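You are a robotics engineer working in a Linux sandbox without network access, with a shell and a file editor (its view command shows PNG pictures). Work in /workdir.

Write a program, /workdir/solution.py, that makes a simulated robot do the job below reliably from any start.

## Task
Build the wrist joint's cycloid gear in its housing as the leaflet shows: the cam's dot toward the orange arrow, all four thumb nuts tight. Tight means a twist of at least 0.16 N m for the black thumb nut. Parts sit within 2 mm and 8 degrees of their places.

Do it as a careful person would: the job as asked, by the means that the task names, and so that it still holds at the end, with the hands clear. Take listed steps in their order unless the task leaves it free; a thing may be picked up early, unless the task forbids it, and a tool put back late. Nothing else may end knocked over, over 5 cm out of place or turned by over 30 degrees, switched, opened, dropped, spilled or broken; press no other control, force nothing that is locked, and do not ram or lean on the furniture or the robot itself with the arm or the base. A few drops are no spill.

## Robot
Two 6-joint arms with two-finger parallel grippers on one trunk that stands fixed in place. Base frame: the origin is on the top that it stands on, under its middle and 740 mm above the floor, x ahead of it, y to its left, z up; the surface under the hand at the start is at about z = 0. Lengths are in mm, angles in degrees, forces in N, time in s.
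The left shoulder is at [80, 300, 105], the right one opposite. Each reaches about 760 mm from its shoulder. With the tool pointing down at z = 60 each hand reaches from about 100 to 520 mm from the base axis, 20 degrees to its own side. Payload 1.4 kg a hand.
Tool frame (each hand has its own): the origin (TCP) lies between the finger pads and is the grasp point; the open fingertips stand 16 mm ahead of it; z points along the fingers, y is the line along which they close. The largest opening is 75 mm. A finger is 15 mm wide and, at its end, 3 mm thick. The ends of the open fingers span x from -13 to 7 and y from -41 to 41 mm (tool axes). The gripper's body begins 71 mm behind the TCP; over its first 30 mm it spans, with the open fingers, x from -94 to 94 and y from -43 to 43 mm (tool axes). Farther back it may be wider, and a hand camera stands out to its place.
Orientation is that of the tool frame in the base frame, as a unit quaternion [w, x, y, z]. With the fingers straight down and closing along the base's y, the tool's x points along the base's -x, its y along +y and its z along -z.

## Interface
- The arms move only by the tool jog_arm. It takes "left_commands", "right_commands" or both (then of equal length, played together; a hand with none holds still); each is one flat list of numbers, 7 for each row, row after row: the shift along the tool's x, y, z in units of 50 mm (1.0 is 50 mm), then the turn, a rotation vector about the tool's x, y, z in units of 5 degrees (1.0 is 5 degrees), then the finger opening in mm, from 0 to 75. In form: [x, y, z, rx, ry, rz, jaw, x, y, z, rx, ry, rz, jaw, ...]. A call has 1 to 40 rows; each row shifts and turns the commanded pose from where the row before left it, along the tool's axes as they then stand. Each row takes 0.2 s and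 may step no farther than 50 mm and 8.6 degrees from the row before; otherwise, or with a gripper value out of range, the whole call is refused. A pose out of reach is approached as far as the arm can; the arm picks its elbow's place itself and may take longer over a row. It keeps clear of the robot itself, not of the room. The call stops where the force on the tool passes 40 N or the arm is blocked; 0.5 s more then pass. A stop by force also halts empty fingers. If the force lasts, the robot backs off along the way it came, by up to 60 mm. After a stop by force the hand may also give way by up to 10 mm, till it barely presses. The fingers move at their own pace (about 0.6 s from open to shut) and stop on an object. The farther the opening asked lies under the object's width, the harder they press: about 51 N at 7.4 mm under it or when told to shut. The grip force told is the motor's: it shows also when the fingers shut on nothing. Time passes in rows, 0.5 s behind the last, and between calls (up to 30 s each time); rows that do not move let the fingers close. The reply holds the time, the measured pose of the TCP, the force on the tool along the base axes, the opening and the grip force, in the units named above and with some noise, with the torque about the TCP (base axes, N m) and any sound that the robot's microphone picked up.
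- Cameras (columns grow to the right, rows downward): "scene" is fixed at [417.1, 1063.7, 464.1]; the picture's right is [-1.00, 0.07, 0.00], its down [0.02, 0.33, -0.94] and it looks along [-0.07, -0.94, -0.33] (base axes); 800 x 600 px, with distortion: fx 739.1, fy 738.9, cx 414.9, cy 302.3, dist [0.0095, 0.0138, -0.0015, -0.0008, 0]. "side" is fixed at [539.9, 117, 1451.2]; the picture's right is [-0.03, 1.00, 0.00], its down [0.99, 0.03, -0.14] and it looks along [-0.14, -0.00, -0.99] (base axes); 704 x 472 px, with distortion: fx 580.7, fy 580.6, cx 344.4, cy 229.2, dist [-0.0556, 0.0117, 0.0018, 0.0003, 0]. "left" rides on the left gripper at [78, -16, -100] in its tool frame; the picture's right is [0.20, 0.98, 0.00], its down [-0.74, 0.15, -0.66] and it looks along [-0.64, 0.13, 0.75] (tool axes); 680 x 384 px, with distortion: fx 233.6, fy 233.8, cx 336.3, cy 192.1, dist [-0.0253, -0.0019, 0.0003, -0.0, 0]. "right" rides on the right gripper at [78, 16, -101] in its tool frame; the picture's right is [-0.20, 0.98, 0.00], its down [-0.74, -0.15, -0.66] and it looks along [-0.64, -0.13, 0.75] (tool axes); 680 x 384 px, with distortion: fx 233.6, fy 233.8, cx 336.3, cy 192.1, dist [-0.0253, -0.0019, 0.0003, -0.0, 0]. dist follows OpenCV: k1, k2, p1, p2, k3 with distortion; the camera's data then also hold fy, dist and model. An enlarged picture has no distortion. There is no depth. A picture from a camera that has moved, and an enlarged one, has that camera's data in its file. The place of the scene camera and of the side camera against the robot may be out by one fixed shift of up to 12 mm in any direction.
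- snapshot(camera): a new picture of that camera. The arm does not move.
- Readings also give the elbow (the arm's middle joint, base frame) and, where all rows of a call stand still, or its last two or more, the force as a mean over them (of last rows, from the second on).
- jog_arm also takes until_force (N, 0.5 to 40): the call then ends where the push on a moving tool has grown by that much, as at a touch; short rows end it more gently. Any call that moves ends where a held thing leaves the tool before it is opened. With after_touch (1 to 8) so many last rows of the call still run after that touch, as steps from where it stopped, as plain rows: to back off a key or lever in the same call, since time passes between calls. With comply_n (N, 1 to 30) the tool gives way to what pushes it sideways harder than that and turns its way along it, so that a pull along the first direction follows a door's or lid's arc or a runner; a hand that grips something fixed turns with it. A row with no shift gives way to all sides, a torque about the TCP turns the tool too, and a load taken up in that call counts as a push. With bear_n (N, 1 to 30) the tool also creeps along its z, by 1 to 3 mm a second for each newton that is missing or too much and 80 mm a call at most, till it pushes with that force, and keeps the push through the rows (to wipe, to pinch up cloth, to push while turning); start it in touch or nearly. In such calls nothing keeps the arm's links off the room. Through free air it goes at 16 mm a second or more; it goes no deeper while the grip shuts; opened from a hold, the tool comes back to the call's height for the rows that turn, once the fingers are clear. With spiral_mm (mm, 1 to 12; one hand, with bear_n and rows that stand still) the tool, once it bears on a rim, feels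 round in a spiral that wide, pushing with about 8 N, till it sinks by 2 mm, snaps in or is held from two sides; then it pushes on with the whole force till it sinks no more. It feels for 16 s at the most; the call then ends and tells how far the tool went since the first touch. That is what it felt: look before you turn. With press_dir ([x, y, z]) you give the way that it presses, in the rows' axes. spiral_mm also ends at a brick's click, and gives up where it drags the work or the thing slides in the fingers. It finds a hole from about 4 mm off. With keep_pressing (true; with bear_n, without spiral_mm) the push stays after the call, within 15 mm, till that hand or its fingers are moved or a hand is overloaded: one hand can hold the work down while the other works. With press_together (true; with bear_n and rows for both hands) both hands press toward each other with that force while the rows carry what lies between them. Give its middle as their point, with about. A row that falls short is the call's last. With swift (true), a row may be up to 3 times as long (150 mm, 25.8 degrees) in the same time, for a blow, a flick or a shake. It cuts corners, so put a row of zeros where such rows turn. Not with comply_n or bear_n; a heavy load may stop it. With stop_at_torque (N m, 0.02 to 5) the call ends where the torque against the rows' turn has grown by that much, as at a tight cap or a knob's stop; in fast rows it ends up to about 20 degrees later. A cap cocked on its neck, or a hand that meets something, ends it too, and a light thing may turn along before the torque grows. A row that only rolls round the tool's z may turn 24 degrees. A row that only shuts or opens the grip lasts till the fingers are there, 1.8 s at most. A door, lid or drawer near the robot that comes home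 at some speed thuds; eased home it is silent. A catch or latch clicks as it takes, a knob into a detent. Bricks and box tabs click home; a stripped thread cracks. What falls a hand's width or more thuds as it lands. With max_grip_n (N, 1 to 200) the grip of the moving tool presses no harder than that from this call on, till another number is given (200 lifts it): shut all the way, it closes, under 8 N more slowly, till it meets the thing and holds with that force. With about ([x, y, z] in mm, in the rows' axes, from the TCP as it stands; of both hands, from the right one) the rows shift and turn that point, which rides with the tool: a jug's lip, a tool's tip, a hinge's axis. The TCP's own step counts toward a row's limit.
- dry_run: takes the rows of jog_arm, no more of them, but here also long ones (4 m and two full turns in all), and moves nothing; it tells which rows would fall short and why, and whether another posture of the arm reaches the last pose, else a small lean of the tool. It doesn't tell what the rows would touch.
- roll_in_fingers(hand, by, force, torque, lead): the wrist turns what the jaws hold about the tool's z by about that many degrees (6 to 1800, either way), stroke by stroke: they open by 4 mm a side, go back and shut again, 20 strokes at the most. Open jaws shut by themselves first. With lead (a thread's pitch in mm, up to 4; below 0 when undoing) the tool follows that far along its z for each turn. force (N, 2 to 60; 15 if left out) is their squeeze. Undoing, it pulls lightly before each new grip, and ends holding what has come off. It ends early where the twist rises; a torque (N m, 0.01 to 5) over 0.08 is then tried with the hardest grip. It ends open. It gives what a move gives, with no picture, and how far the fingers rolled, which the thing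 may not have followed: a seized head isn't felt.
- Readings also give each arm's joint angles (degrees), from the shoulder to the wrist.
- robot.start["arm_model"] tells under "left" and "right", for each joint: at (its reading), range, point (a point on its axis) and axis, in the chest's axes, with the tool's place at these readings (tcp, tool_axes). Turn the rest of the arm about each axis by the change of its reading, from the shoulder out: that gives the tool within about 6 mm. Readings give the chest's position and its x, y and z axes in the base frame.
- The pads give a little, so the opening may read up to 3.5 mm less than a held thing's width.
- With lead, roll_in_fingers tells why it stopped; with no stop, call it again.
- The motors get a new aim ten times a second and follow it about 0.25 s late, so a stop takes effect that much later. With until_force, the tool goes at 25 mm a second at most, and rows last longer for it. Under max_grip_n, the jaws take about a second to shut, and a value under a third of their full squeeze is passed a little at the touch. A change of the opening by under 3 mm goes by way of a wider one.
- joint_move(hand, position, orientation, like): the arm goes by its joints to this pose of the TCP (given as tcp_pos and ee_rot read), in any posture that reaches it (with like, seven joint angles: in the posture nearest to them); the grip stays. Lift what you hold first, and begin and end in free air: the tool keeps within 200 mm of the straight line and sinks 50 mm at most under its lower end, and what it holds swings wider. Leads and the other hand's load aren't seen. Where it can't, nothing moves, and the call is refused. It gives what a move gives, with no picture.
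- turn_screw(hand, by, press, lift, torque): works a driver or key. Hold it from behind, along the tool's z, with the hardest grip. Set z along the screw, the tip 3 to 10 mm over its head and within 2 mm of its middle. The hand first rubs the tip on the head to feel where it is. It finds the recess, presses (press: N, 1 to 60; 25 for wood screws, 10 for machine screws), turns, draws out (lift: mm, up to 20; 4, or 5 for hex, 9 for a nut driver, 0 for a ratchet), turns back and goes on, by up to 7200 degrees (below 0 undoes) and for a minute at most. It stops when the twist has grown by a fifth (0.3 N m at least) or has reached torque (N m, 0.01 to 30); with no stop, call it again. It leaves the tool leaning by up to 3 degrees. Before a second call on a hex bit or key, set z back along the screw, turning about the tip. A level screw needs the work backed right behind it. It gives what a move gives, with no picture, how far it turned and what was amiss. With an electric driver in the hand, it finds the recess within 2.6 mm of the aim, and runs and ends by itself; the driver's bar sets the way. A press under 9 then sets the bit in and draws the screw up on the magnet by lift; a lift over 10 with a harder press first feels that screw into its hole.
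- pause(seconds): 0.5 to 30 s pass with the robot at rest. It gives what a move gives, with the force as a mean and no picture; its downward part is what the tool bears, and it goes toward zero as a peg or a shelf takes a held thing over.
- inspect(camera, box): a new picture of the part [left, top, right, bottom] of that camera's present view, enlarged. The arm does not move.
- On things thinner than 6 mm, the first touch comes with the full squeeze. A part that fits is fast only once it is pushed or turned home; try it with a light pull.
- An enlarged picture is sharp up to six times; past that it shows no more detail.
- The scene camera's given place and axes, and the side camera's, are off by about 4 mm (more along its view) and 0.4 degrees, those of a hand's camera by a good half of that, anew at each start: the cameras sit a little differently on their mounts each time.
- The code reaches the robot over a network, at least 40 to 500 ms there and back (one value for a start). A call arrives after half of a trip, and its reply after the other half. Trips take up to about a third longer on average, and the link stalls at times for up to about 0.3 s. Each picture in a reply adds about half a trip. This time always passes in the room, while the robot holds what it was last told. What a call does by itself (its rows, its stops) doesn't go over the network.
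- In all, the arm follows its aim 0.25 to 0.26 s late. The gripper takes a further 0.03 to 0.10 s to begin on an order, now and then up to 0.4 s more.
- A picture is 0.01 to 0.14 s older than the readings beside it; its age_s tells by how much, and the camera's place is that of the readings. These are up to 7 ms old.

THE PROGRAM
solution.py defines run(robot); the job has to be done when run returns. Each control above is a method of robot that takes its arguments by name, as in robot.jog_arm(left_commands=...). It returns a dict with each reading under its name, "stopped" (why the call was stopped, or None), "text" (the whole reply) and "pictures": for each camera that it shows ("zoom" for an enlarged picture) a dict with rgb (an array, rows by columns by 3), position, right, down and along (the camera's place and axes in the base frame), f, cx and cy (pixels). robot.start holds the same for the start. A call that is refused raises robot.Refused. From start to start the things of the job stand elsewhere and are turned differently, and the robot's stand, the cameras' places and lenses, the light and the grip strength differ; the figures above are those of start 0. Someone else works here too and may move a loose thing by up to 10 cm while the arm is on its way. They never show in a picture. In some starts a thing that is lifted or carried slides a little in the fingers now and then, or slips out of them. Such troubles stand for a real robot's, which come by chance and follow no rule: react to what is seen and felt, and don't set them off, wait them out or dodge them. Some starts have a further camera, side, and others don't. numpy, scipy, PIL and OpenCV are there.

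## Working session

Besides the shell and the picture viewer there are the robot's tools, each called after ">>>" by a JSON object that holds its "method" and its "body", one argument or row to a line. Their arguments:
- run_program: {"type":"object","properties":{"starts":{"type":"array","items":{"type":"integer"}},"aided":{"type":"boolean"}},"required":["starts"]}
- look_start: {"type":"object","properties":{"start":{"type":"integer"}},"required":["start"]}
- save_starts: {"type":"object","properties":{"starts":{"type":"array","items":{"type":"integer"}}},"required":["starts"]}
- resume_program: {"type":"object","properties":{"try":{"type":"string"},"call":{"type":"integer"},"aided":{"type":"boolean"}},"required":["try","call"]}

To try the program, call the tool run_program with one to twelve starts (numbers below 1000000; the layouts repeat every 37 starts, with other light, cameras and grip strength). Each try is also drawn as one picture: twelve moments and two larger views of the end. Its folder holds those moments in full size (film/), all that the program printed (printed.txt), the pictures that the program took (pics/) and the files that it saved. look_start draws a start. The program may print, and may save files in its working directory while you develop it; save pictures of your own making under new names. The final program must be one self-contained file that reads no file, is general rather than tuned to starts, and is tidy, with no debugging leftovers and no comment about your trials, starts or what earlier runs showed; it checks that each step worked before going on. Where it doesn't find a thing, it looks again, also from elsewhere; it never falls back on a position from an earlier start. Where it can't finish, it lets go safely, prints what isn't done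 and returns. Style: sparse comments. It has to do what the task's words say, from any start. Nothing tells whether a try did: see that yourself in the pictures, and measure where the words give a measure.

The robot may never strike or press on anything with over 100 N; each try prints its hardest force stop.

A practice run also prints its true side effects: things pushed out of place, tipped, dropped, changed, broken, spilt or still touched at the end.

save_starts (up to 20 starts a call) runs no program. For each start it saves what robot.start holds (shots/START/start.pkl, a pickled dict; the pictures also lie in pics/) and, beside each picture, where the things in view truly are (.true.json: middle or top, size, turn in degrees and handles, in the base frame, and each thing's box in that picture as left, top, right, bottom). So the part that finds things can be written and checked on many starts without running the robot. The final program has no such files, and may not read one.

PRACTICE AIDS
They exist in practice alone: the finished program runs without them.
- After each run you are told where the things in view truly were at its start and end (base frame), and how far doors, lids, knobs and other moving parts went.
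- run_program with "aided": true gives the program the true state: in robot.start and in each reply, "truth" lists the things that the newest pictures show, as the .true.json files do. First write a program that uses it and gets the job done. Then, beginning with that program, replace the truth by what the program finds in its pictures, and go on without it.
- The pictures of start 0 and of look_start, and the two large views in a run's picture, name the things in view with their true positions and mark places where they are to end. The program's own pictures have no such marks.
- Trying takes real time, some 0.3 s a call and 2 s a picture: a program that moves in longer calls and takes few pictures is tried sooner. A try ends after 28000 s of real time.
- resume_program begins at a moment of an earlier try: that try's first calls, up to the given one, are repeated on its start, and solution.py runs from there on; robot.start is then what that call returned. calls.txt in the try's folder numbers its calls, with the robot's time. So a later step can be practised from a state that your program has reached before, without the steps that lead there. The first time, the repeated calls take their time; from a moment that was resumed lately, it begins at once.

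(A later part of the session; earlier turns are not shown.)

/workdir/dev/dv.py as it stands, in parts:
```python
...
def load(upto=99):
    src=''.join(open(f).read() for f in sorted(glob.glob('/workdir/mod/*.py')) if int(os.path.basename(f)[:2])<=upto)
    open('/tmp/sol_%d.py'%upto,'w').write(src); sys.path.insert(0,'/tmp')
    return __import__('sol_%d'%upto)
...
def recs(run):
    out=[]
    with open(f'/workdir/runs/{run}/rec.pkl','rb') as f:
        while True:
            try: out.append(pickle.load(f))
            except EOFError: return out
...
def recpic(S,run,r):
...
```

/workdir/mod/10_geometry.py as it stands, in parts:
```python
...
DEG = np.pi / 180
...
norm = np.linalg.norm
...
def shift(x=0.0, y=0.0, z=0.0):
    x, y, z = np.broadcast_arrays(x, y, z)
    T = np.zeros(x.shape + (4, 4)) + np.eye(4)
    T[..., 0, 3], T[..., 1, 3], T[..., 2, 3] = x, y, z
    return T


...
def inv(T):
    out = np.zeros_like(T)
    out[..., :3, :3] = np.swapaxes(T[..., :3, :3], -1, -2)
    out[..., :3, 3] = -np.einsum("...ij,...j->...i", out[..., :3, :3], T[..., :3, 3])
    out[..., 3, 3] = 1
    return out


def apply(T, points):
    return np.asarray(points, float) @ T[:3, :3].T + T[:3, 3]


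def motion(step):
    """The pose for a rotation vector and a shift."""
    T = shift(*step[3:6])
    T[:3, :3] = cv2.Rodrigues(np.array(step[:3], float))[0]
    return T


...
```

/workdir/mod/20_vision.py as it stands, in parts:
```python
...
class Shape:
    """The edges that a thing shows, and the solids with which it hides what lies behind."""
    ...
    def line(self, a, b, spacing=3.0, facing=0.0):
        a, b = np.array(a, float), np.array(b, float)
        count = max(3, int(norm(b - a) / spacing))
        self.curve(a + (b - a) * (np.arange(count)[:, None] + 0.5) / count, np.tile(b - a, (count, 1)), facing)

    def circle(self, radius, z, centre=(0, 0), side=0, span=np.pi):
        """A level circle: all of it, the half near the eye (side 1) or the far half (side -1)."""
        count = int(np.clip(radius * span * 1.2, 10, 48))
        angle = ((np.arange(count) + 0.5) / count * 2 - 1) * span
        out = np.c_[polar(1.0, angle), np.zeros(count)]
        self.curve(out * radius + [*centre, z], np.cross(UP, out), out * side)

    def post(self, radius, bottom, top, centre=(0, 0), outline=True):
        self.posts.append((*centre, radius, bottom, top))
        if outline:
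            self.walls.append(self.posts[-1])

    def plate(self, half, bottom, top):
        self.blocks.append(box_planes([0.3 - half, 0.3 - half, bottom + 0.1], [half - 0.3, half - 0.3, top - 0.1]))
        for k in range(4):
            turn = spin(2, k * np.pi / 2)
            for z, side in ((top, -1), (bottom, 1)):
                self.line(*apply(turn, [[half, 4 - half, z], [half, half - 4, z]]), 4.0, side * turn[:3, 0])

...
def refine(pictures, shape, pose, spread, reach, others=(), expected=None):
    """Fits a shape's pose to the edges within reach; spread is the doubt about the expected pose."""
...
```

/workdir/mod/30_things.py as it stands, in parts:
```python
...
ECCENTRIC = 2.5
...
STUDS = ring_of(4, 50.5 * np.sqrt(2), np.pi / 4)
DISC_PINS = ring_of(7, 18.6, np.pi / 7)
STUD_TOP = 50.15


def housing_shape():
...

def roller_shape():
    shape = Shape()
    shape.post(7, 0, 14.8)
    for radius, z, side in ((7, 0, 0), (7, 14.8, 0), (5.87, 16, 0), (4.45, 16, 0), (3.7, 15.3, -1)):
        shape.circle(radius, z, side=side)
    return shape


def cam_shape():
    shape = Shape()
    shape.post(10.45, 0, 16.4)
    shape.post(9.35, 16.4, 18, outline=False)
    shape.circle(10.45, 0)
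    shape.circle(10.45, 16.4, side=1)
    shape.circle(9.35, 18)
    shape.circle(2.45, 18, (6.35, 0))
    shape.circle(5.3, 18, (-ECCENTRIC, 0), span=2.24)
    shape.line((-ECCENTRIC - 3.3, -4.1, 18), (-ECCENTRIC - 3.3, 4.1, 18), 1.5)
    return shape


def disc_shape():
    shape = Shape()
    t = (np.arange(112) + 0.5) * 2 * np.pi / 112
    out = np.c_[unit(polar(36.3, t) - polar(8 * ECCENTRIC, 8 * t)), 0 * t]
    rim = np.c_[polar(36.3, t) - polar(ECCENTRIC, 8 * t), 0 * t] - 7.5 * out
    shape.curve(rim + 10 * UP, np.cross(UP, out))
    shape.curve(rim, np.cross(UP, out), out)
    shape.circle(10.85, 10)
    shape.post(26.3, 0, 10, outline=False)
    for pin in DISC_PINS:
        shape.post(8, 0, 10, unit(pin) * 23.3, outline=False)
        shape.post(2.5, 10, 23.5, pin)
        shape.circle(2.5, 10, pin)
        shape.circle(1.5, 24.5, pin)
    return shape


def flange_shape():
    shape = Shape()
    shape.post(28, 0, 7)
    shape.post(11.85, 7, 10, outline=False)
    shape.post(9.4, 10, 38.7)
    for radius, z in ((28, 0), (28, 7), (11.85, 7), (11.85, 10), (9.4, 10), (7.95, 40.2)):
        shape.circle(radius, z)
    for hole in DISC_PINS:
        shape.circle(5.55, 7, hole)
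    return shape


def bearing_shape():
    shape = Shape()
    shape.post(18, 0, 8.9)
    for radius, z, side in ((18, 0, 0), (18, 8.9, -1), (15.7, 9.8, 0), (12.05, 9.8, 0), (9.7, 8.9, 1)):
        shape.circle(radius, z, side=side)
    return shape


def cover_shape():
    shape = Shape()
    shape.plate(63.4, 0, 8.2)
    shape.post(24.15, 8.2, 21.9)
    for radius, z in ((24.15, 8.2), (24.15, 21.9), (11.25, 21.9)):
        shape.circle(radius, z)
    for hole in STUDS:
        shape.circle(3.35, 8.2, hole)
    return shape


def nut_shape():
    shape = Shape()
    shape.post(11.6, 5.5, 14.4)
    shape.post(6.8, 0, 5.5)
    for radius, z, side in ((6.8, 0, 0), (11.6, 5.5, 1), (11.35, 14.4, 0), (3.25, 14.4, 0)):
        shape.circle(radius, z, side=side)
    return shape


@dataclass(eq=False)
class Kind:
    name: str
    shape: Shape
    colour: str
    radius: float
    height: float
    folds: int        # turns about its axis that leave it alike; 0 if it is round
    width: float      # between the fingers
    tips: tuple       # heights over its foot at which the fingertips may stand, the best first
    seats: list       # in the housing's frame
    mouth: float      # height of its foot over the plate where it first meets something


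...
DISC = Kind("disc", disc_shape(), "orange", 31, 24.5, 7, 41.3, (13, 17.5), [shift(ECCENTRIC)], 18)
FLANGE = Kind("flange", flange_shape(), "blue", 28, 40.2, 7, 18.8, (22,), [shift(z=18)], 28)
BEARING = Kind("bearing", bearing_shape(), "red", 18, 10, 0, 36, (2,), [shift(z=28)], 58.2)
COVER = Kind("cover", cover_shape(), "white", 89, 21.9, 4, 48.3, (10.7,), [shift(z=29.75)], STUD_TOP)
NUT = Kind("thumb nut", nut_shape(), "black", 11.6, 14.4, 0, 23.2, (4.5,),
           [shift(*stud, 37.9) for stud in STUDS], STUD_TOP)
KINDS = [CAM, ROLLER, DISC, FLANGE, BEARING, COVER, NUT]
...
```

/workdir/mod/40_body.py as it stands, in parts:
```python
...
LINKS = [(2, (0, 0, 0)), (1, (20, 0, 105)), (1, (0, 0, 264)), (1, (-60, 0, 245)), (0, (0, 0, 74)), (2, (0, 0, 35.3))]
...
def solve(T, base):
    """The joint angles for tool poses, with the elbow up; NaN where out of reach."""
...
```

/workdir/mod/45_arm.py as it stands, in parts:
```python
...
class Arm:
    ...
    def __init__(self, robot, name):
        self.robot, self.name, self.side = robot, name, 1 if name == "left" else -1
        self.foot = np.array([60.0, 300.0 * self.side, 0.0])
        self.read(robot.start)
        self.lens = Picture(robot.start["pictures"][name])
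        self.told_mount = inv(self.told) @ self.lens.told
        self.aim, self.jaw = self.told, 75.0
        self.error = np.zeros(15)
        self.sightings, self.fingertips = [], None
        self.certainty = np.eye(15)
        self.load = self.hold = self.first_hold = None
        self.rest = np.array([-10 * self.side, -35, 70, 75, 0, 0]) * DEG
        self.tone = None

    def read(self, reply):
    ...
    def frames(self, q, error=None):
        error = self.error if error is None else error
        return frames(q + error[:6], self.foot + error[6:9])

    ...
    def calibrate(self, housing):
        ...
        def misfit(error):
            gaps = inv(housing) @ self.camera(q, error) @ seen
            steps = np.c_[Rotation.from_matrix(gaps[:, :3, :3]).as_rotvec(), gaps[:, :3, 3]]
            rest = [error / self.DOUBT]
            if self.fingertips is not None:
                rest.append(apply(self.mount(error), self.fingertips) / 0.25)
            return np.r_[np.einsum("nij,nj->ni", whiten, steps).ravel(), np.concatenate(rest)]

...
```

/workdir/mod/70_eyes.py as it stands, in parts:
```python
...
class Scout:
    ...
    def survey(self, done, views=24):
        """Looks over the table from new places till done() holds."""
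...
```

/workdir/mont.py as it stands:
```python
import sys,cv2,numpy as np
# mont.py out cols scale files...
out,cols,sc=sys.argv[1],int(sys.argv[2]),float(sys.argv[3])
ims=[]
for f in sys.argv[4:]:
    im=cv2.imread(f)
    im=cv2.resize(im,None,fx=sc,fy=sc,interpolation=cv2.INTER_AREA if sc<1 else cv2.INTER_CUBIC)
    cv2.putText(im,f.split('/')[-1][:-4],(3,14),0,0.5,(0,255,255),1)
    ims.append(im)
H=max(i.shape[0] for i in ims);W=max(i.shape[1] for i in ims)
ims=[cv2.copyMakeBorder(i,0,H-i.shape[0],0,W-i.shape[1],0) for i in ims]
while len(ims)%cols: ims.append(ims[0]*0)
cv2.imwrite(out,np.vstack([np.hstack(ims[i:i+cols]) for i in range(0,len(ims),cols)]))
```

```bash
cd /workdir && python3 - <<'EOF'
import re
p='mod/30_things.py'; s=open(p).read()
a=s.index('def roller_shape'); b=s.index('def disc_shape')
s=s[:a]+'''def roller_shape():
    shape = Shape()
    shape.post(7, 1.05, 14.95)
    for radius, z in ((7, 1.05), (5.95, 0), (4.5, 0)):
        shape.circle(radius, z)
        shape.circle(radius, 16 - z)
    shape.circle(3.8, 15.3, side=-1)
    return shape


def cam_shape():
    shape = Shape()
    shape.post(10.5, 0, 16.1)
    shape.post(9.45, 16.1, 18, outline=False)
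    shape.circle(10.5, 0)
    shape.circle(10.5, 16.1, side=1)
    shape.circle(9.45, 18)
    shape.circle(2.45, 18, CAM_DOT[:2])
    for z in (0, 18):
        shape.circle(5.35, z, (-ECCENTRIC, 0), span=2.24)
        shape.line((-ECCENTRIC - 3.4, -4.1, z), (-ECCENTRIC - 3.4, 4.1, z), 1.5)
    return shape


'''+s[b:]
s=s.replace("STUD_TOP = 50.15\n","STUD_TOP = 50.15\nCAM_DOT = np.array([6.4, 0, 18])\n")
s=s.replace("- 7.5 * out","- 7.63 * out")
a=s.index('def flange_shape'); b=s.index('@dataclass(eq=False)\nclass Kind')
s=s[:a]+'''def flange_shape():
    shape = Shape()
    shape.post(28, 0, 7.05)
    shape.post(12.4, 7.05, 10.9, outline=False)
    shape.post(9.5, 10.9, 38.65)
    for radius, z in ((28, 0), (28, 7.05), (12.4, 7.05), (12.4, 10.9), (9.5, 10.9), (8.05, 40.1)):
        shape.circle(radius, z)
    for hole in DISC_PINS:
        shape.circle(5.58, 7.05, hole)
        shape.circle(5.58, 0.15, hole, below=True)
    return shape


def bearing_shape():
    shape = Shape()
    shape.post(18, 0.95, 9)
    for radius, z, side in ((18, 0.95, 0), (18, 9, -1), (15.73, 10, 0), (12.07, 10, 0), (9.77, 9.2, 1)):
        shape.circle(radius, z, side=side)
    return shape


def cover_shape():
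    shape = Shape()
    shape.plate(63.25, 0, 8.1)
    shape.post(24.1, 8.1, 21.9)
    for radius, z in ((24.1, 8.1), (24.1, 21.9), (11.2, 21.9)):
        shape.circle(radius, z)
    for hole in STUDS:
        shape.circle(3.35, 8.1, hole)
    return shape


def nut_shape():
    shape = Shape()
    shape.post(11.55, 6.2, 15)
    shape.post(7, 0, 6.2)
    for radius, z in ((7, 0), (3.25, 0), (7, 6.2), (11.55, 6.2), (11.35, 15), (3.25, 15)):
        shape.circle(radius, z)
    return shape


'''.replace("        shape.circle(5.58, 0.15, hole, below=True)\n","        shape.circle(5.58, 0, hole)\n")+s[b:]
s=s.replace("28, 40.2, 7, 18.8, (22,), [shift(z=18)]","28, 40.1, 7, 19, (22,), [shift(z=18.4)]").replace("[shift(z=28)], 58.2","[shift(z=29.5)], 58.5").replace("[shift(z=29.75)]","[shift(z=30)]").replace("11.6, 14.4, 0, 23.2, (4.5,)","11.6, 15, 0, 23.1, (4.5,)").replace("37.9","38")
open(p,'w').write(s)
EOF
cat > dev/sag.py <<'EOF'
from dv import *
S=load(99); from sol_99 import *
from scipy.optimize import least_squares
import __main__
class U(pickle.Unpickler):
    def find_class(s,m,n):
        try: return super().find_class(m,n)
        except Exception: return getattr(S,n)
def torques(q,foot):
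    F=frames(q,foot); M=[(1,(0,0,140),1.2),(2,(-50,0,130),.9),(3,(0,0,50),.4),(4,(0,0,15),.4),(6,(-30,0,-85),.75)]
    out=np.zeros(q.shape)
    for j,(ax,_) in enumerate(LINKS):
        for l,c,m in M:
            if l>=j: out[...,j]+=(np.cross((F[...,l,:,:]@np.r_[c,1])[...,:3]-F[...,j,:3,3],[0,0,-9.8e-3*m])*F[...,j,:3,ax]).sum(-1)
    return out
D=[]
for run in ('012_start7','012_start6','012_start2','012_start0','012_start3','012_start4'):
    st=U(open(f'/workdir/runs/{run}/survey.state','rb')).load(); H=st[2]['housing']; R=recs(run)
    for a in st[1]:
        # part sightings
        mount=a['told_mount']@motion(a['error'][9:]); P=[]; last={}
        for r in R:
            if r['what']=='move': last[r['arm']]=r
            if r['what']=='show' and r['name']==r['kind'] and r['kind'] in('roller','disc','flange','bearing','cam','cover') and a['name'] in last:
                q=last[a['name']]['q']; C=frames(q+a['error'][:6],a['foot']+a['error'][6:9])[6]@mount
                if norm(C[:3,3]-r['place'][:3,3])<.5 and norm(C[:3,3]-r['pose'][:3,3])<230:
                    K=next(k for k in KINDS if k.name==r['kind']); p=recpic(S,run,r); f=refine([p],K.shape,r['pose'],[.02,.02,.2,20,20,20],1.0)
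                    if f.quality>.85 and f.count>60: P.append((q,inv(r['place'])@f.pose,K.name))
        D.append((run,a,H,P))
pickle.dump(D,open('/tmp/sagD.pkl','wb'))
EOF
cd dev && time python3 sag.py && cat > sag2.py <<'EOF'
src=open('sag.py').read(); exec(src[:src.index('D=[]')])
D=pickle.load(open('/tmp/sagD.pkl','rb'))
DO=np.r_[np.array([3,2,3,4,4,3])*DEG,12,12,12,[.3*DEG]*3,2.3,2.3,4]
def cam(a,q,e,c): return frames(q+e[:6]+c*torques(q,a['foot'])*DEG,a['foot']+e[6:9])[...,6,:,:]@a['told_mount']@motion(e[9:15])
def res(a,H,e,c):
    q,seen,W=[np.array(x) for x in zip(*a['sightings'])]
    g=inv(H)@cam(a,q,e,c)@seen; st=np.c_[Rotation.from_matrix(g[:,:3,:3]).as_rotvec(),g[:,:3,3]]
    return np.r_[np.einsum('nij,nj->ni',W,st).ravel(),e/DO,apply(a['told_mount']@motion(e[9:15]),a['fingertips'])/.25]
def fit(a,H,c): return least_squares(lambda x:res(a,H,x*DO,c),a['error']/DO).x*DO
def report(c):
    zs=[]
    for run,a,H,P in D:
        e=fit(a,H,c); r=res(a,H,e,c); z=np.array([(cam(a,q,e,c)@s)[2,3] for q,s,_ in P]); zs+=list(z)
        print(run[-1],a['name'][0],'chi %.0f'%(r@r),z.round(1)[:16])
    print(np.mean(zs),np.std(zs))
report(np.zeros(6))
def tot(x):
    c=np.r_[0,x[:4],0]; return np.concatenate([res(a,H,x[4+15*i:19+15*i]*DO,c) for i,(run,a,H,P) in enumerate(D)])
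x=least_squares(tot,np.r_[np.zeros(4),np.concatenate([a['error']/DO for _,a,_,_ in D])],loss='soft_l1').x; print(x[:4].round(3)); report(np.r_[0,x[:4],0])
EOF
time python3 sag2.py
```

```text
7 l chi 107 []
7 r chi 438 [1.7]
6 l chi 250 [-1.6]
6 r chi 382 []
2 l chi 196 []
2 r chi 759 [3.4 1.8]
0 l chi 147 [ 0.2 -1. ]
0 r chi 111 []
3 l chi 231 []
3 r chi 160 []
4 l chi 115 []
4 r chi 172 []
0.7553059807628083 1.7225277867189595
[ 0.04  0.14 -0.13 -0.35]
7 l chi 111 []
7 r chi 408 [1.6]
6 l chi 232 [-1.8]
6 r chi 390 []
2 l chi 185 []
2 r chi 634 [ 2.6 -0.5]
0 l chi 132 [ 0.1 -1.8]
0 r chi 96 []
3 l chi 178 []
3 r chi 146 []
4 l chi 138 []
4 r chi 134 []
0.04119110115630065 1.6534488536555894
real	0m1.706s
user	0m1.588s
sys	0m0.215s

real	1m3.356s
user	1m4.470s
sys	0m0.128s
```

```bash
cd /workdir/dev && python3 - <<'EOF'
s=open('sag.py').read()
a=s.index("            if r['what']=='show'"); b=s.index("        D.append")
s=s[:a]+'''            if r['what']=='show' and r['mount'] is not None and abs(inv(r['mount'])-mount).max()<1e-3 and (r['name']==r['kind'] or r['name']=='look'):
                q=solve(r['place']@inv(mount),a['foot']+a['error'][6:9])-a['error'][:6]
                if r['name']=='look':
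                    if not L or abs(L[-1][0]-q).max()>.2: L.append((q,inv(r['place'])@r['pose']))
                elif norm(r['place'][:3,3]-r['pose'][:3,3])<230:
                    K=next(k for k in KINDS if k.name==r['kind']); p=recpic(S,run,r); f=refine([p],K.shape,r['pose'],[.02,.02,.2,20,20,20],1.0)
                    if f.quality>.85 and f.count>60: P.append((q,inv(r['place'])@f.pose,K.name))
'''+s[b:]
s=s.replace("P=[]; last","P=[]; L=[]; last").replace("(run,a,H,P)","(run,a,H,P,L)")
open('sag.py','w').write(s)
EOF
python3 sag.py && cat > sag2.py <<'EOF'
src=open('sag.py').read(); exec(src[:src.index('D=[]')])
D=pickle.load(open('/tmp/sagD.pkl','rb'))
DO=np.r_[np.array([3,2,3,4,4,3])*DEG,12,12,12,[.3*DEG]*3,2.3,2.3,4]
def cam(a,q,e,c): return frames(q+e[:6]+c*torques(q,a['foot'])*DEG,a['foot']+e[6:9])[...,6,:,:]@a['told_mount']@motion(e[9:15])
def steps(g): return np.c_[Rotation.from_matrix(g[:,:3,:3]).as_rotvec(),g[:,:3,3]]
def prep(a,H,sig,depth):
    q,seen,W=[np.array(x) for x in zip(*a['sightings'])]; e=a['error']; c=0; out=[]
    g0=steps(inv(H)@cam(a,q,e,c)@seen); J=np.stack([(steps(inv(H)@cam(a,q+d*1e-5,e,c)@seen)-g0)/1e-5 for d in np.eye(6)],-1)
    for w,j,s in zip(W,J,seen):
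        ray=np.r_[0,0,0,inv(s)[:3,3]]
        out.append(np.linalg.inv(np.linalg.cholesky(np.linalg.inv(w.T@w)+j@np.diag(sig**2)@j.T+np.outer(ray,ray)*depth**2)))
    a['X']=q,seen,np.array(out)
def res(a,H,e,c):
    q,seen,W=a['X']
    return np.r_[np.einsum('nij,nj->ni',W,steps(inv(H)@cam(a,q,e,c)@seen)).ravel(),e/DO,apply(a['told_mount']@motion(e[9:15]),a['fingertips'])/.25]
def fit(a,H,c):
    e=a['error'].copy()
    for _ in range(3):
        r=res(a,H,e,c); J=np.array([res(a,H,e+d*1e-4,c)-r for d in np.diag(DO)]).T/1e-4; e-=DO*np.linalg.lstsq(J,r,rcond=None)[0]
    return e
def report(c,sig,depth=0,v=0):
    zs=[];ch=[];ls=[]
    for run,a,H,P,L in D:
        prep(a,H,sig*DEG*np.ones(6),depth); e=fit(a,H,c); r=res(a,H,e,c); z=np.array([(cam(a,q,e,c)@s)[2,3] for q,s,_ in P]); zs+=list(z); ch.append(r@r); ls+=[(cam(a,q,e,c)@s-H)[:3,3] for q,s in L]
        if v: print(run[-1],a['name'][0],'chi %.0f'%(r@r),z.round(1)[:16],'mount',e[12:])
        if v>1: print((steps(inv(H)@cam(a,a['X'][0],e,c)@a['X'][1])/[DEG,DEG,DEG,1,1,1]))
    print(c,sig,depth,'chi %.0f'%np.mean(ch),'z',np.mean(zs).round(2),np.std(zs).round(2),len(zs),'looks',np.std(ls,0))
if __name__=='__main__':
  Z=np.zeros(6)
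  report(Z,0.,0,1)
  for sig in (.1,.2):
    for depth in (0,.003): report(Z,sig,depth)
  for j in (1,2,3,4):
    for k in (-1,1): report(np.eye(6)[j]*k*[0,.1,.15,.5,.8,0][j],.12)
EOF
time python3 sag2.py
```

```text
7 l chi 107 [] mount [ 1.34  0.24 -1.48]
7 r chi 438 [-1.8  0.6  0.9  1.5  1.4  1.4  2.7  3.8  5.4  3.4  0.4 -0.9 -2.6] mount [ 0.04 -1.51  0.91]
6 l chi 250 [-2.5 -2.2  1.6  0.2 -1.5 -2.6 -1.4 -2.6 -2.4 -1.9 -1.6 -1.7  3.4] mount [ 0.84 -1.52  1.39]
6 r chi 382 [] mount [-1.72 -0.32 -3.1 ]
2 l chi 196 [] mount [-0.59  1.9   4.82]
2 r chi 759 [ 3.1 -0.  -0.1  1.   3.6  2.3  2.2 -1.8  3.2  5.4] mount [ 0.73  2.08 -8.21]
0 l chi 147 [ 0.4 -0.8 -0.2 -0.8 -1.  -1.  -0.9 -0.3  1.9] mount [ 0.9  -0.73 -0.98]
0 r chi 111 [] mount [-0.05  1.74  4.98]
3 l chi 231 [] mount [-0.88 -3.74 -5.07]
3 r chi 160 [] mount [-2.16 -0.04  1.66]
4 l chi 115 [] mount [-0.43 -2.4  -2.76]
4 r chi 172 [3.1] mount [ 0.17 -1.39  3.46]
[0. 0. 0. 0. 0. 0.] 0.0 0 chi 256 z 0.45 2.2 46 looks [2.   0.8  0.59]
[0. 0. 0. 0. 0. 0.] 0.1 0 chi 107 z 0.07 2.11 46 looks [1.95 1.34 0.69]
[0. 0. 0. 0. 0. 0.] 0.1 0.003 chi 82 z -0.93 2.02 46 looks [1.57 1.25 0.86]
[0. 0. 0. 0. 0. 0.] 0.2 0 chi 56 z -0.12 1.99 46 looks [2.17 1.51 0.79]
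[0. 0. 0. 0. 0. 0.] 0.2 0.003 chi 44 z -0.9 1.99 46 looks [1.71 1.41 0.83]
[-0.  -0.1 -0.  -0.  -0.  -0. ] 0.12 0 chi 128 z 3.01 2.7 46 looks [2.09 1.6  0.66]
[0.  0.1 0.  0.  0.  0. ] 0.12 0 chi 85 z -2.99 3.63 46 looks [1.93 1.35 1.1 ]
[-0.   -0.   -0.15 -0.   -0.   -0.  ] 0.12 0 chi 92 z 0.13 2.15 46 looks [1.98 1.4  0.8 ]
[0.   0.   0.15 0.   0.   0.  ] 0.12 0 chi 92 z -0.13 2.05 46 looks [2.02 1.4  0.67]
[-0.  -0.  -0.  -0.5 -0.  -0. ] 0.12 0 chi 95 z -0.17 2.12 46 looks [2.08 1.4  0.75]
[0.  0.  0.  0.5 0.  0. ] 0.12 0 chi 97 z 0.18 2.08 46 looks [2.04 1.52 0.7 ]
[-0.  -0.  -0.  -0.  -0.8 -0. ] 0.12 0 chi 88 z -0.26 2.07 46 looks [1.92 1.38 0.74]
[0.  0.  0.  0.  0.8 0. ] 0.12 0 chi 104 z 0.27 2.12 46 looks [2.07 1.43 0.72]
real	0m22.360s
user	0m22.452s
sys	0m0.104s
```

```bash
cd /workdir && sed -n '/PLAN cover/,$p' runs/012_start7/log.txt | cut -c1-170 | grep -v settle; ls runs/012_start7/ov_22*; python3 mont.py v/a.png 2 1 runs/012_start7/ov_21[89]* runs/012_start7/ov_22[056]*look* runs/012_start7/ov_226*
```

```text
 658.2  154 PLAN cover 0 0.61 False
 664.4  157   ident cover 0.94 267 [ 519.03 -293.44   -2.79] 51.12 213
 664.4  157 pick cover right q [ -0.14  33.28  72.1   52.84  -6.51 -20.49] seen [-1.05  0.58 -2.79] lag [ 0.05  0.52 -0.57  0.44  0.08  0.11]
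 668.9  157     steer [  3.35   2.43 -31.74] -> [-0.1  -0.7   2.47] lag [ 0.1   0.42 -0.16  0.02  0.11  0.28] [ 0.8 -0.3  0.1]
 670.2  157     steer [  1.7    1.32 -13.34] -> [ 0.23 -0.82  2.43] lag [ 0.16  0.32  0.01 -0.07  0.21  0.19] [-0.3 -0.4 -0.2]
 673.0  157   at [ 0.79 -0.49  0.03] lag [ 0.15  0.33 -0.48  0.3   0.11 -0.18]
 674.6  157   width 47.2 [1.22 0.14 0.34]
 676.1  157     steer [-2.18 -0.99 22.43] -> [ -7.19   0.   -14.95] lag [-0.04 -1.21 -1.22  0.05 -0.13 -0.12] [ 2.7 -0.3 -2.2]
 676.1  157   hold cover 0.92 246 [ 0.12  0.11 -0.85] [-0.26  0.25  0.55] 214
 680.7  158 set cover 0 right q [29.33  8.09 90.95 61.53  3.91 14.67] cost 0.02
 680.7  158   hold cover 0.92 246 [ 0.15  0.12 -0.86] [-0.25  0.3   0.53] 215
 680.7  159   look 1.0 21 [ 0.    0.   -0.02 -0.    0.7   0.1 ] 216
 680.7  159   miss [ 1.05  2.29  0.06 -5.95  3.41 26.33] lag [-0.05 -0.89 -1.23 -0.31  0.39 -0.08]
 684.8  159   hold cover 0.94 246 [ 0.14  0.06 -0.79] [-0.27  0.26  0.58] 217
 684.8  160   look 0.97 58 [-0.65 -0.11 -0.12 -1.37 -3.02 -0.35] 218
 684.8  160   miss [-0.2  -0.15 -0.11 -0.51 -0.58 20.91] lag [-0.24 -0.6  -1.54 -0.25 -0.38 -0.45]
 687.2  160   hold cover 0.93 246 [ 0.14  0.06 -0.79] [-0.28  0.25  0.58] 219
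 687.2  160   look 0.93 61 [-0.71 -0.09 -0.15 -1.18 -2.93 -0.57] 220
 687.2  160   miss [ 0.06 -0.86  0.38  2.1  -1.53 23.38] lag [-0.17 -0.49 -1.61 -0.17 -0.24 -0.17]
 691.3  161   hold cover 0.93 246 [ 0.14  0.06 -0.81] [-0.25  0.27  0.59] 221
 691.3  161   look 0.96 52 [-0.24 -0.03  0.05 -1.2   0.09  0.39] 222
 691.3  161   miss [-0.15 -0.08 -0.24 -0.1  -0.38 21.35] lag [-0.01 -0.38 -1.51 -0.15  0.01 -0.08]
 694.0  161     push 10.9 2 [-0.05  0.24 -0.2   0.69  0.16 13.72] [-0.5 -0.1 -2.5]
 695.5  161     push 1.72 2 [ 0.02  0.32 -0.2   0.55  0.06  3.94] [-0.1  0.2 -3.4]
 696.8  161     push -4.5 2 [-0.06  0.24 -0.2   0.5   0.64  1.22] [0.3 0.4 1. ]
 696.8  161   hold cover 0.88 217 [ 0.02  0.04 -0.75] [-0.45 -0.15  0.75] 223
 696.8  162   look 0.81 125 [-0.01  0.7   0.02 -1.12 -0.18  0.26] 224
 696.8  162 SEATED cover 0 [-0.94 -0.34 -0.02  0.88 -0.25  0.62]
 700.4  162     steer [-4.46 -3.05 16.26] -> [-1.   -0.74 -1.09] lag [ 0.04  0.35 -0.65  0.38 -0.01 -0.1 ] [-1.1  0.1 -1.2]
 701.7  162     steer [ 1.    0.74 19.81] -> [-0.92 -1.37 -1.16] lag [ 0.1   0.63 -1.02  0.67 -0.09 -0.13] [ 0.2 -0.5 -1.2]
 701.7  162   look 0.57 111 [ 0.03  0.29 -0.16  0.99 -3.24 -2.74] 225
 701.7  163 SITS cover 0.69 229 [ 0.41 -0.03  0.18  1.35  0.88  1.21] 226
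 701.7  163 STATE cover
runs/012_start7/ov_220_look.jpg
runs/012_start7/ov_221_hold.jpg
runs/012_start7/ov_222_look.jpg
runs/012_start7/ov_223_hold.jpg
runs/012_start7/ov_224_look.jpg
runs/012_start7/ov_225_look.jpg
runs/012_start7/ov_226_sits.jpg
```

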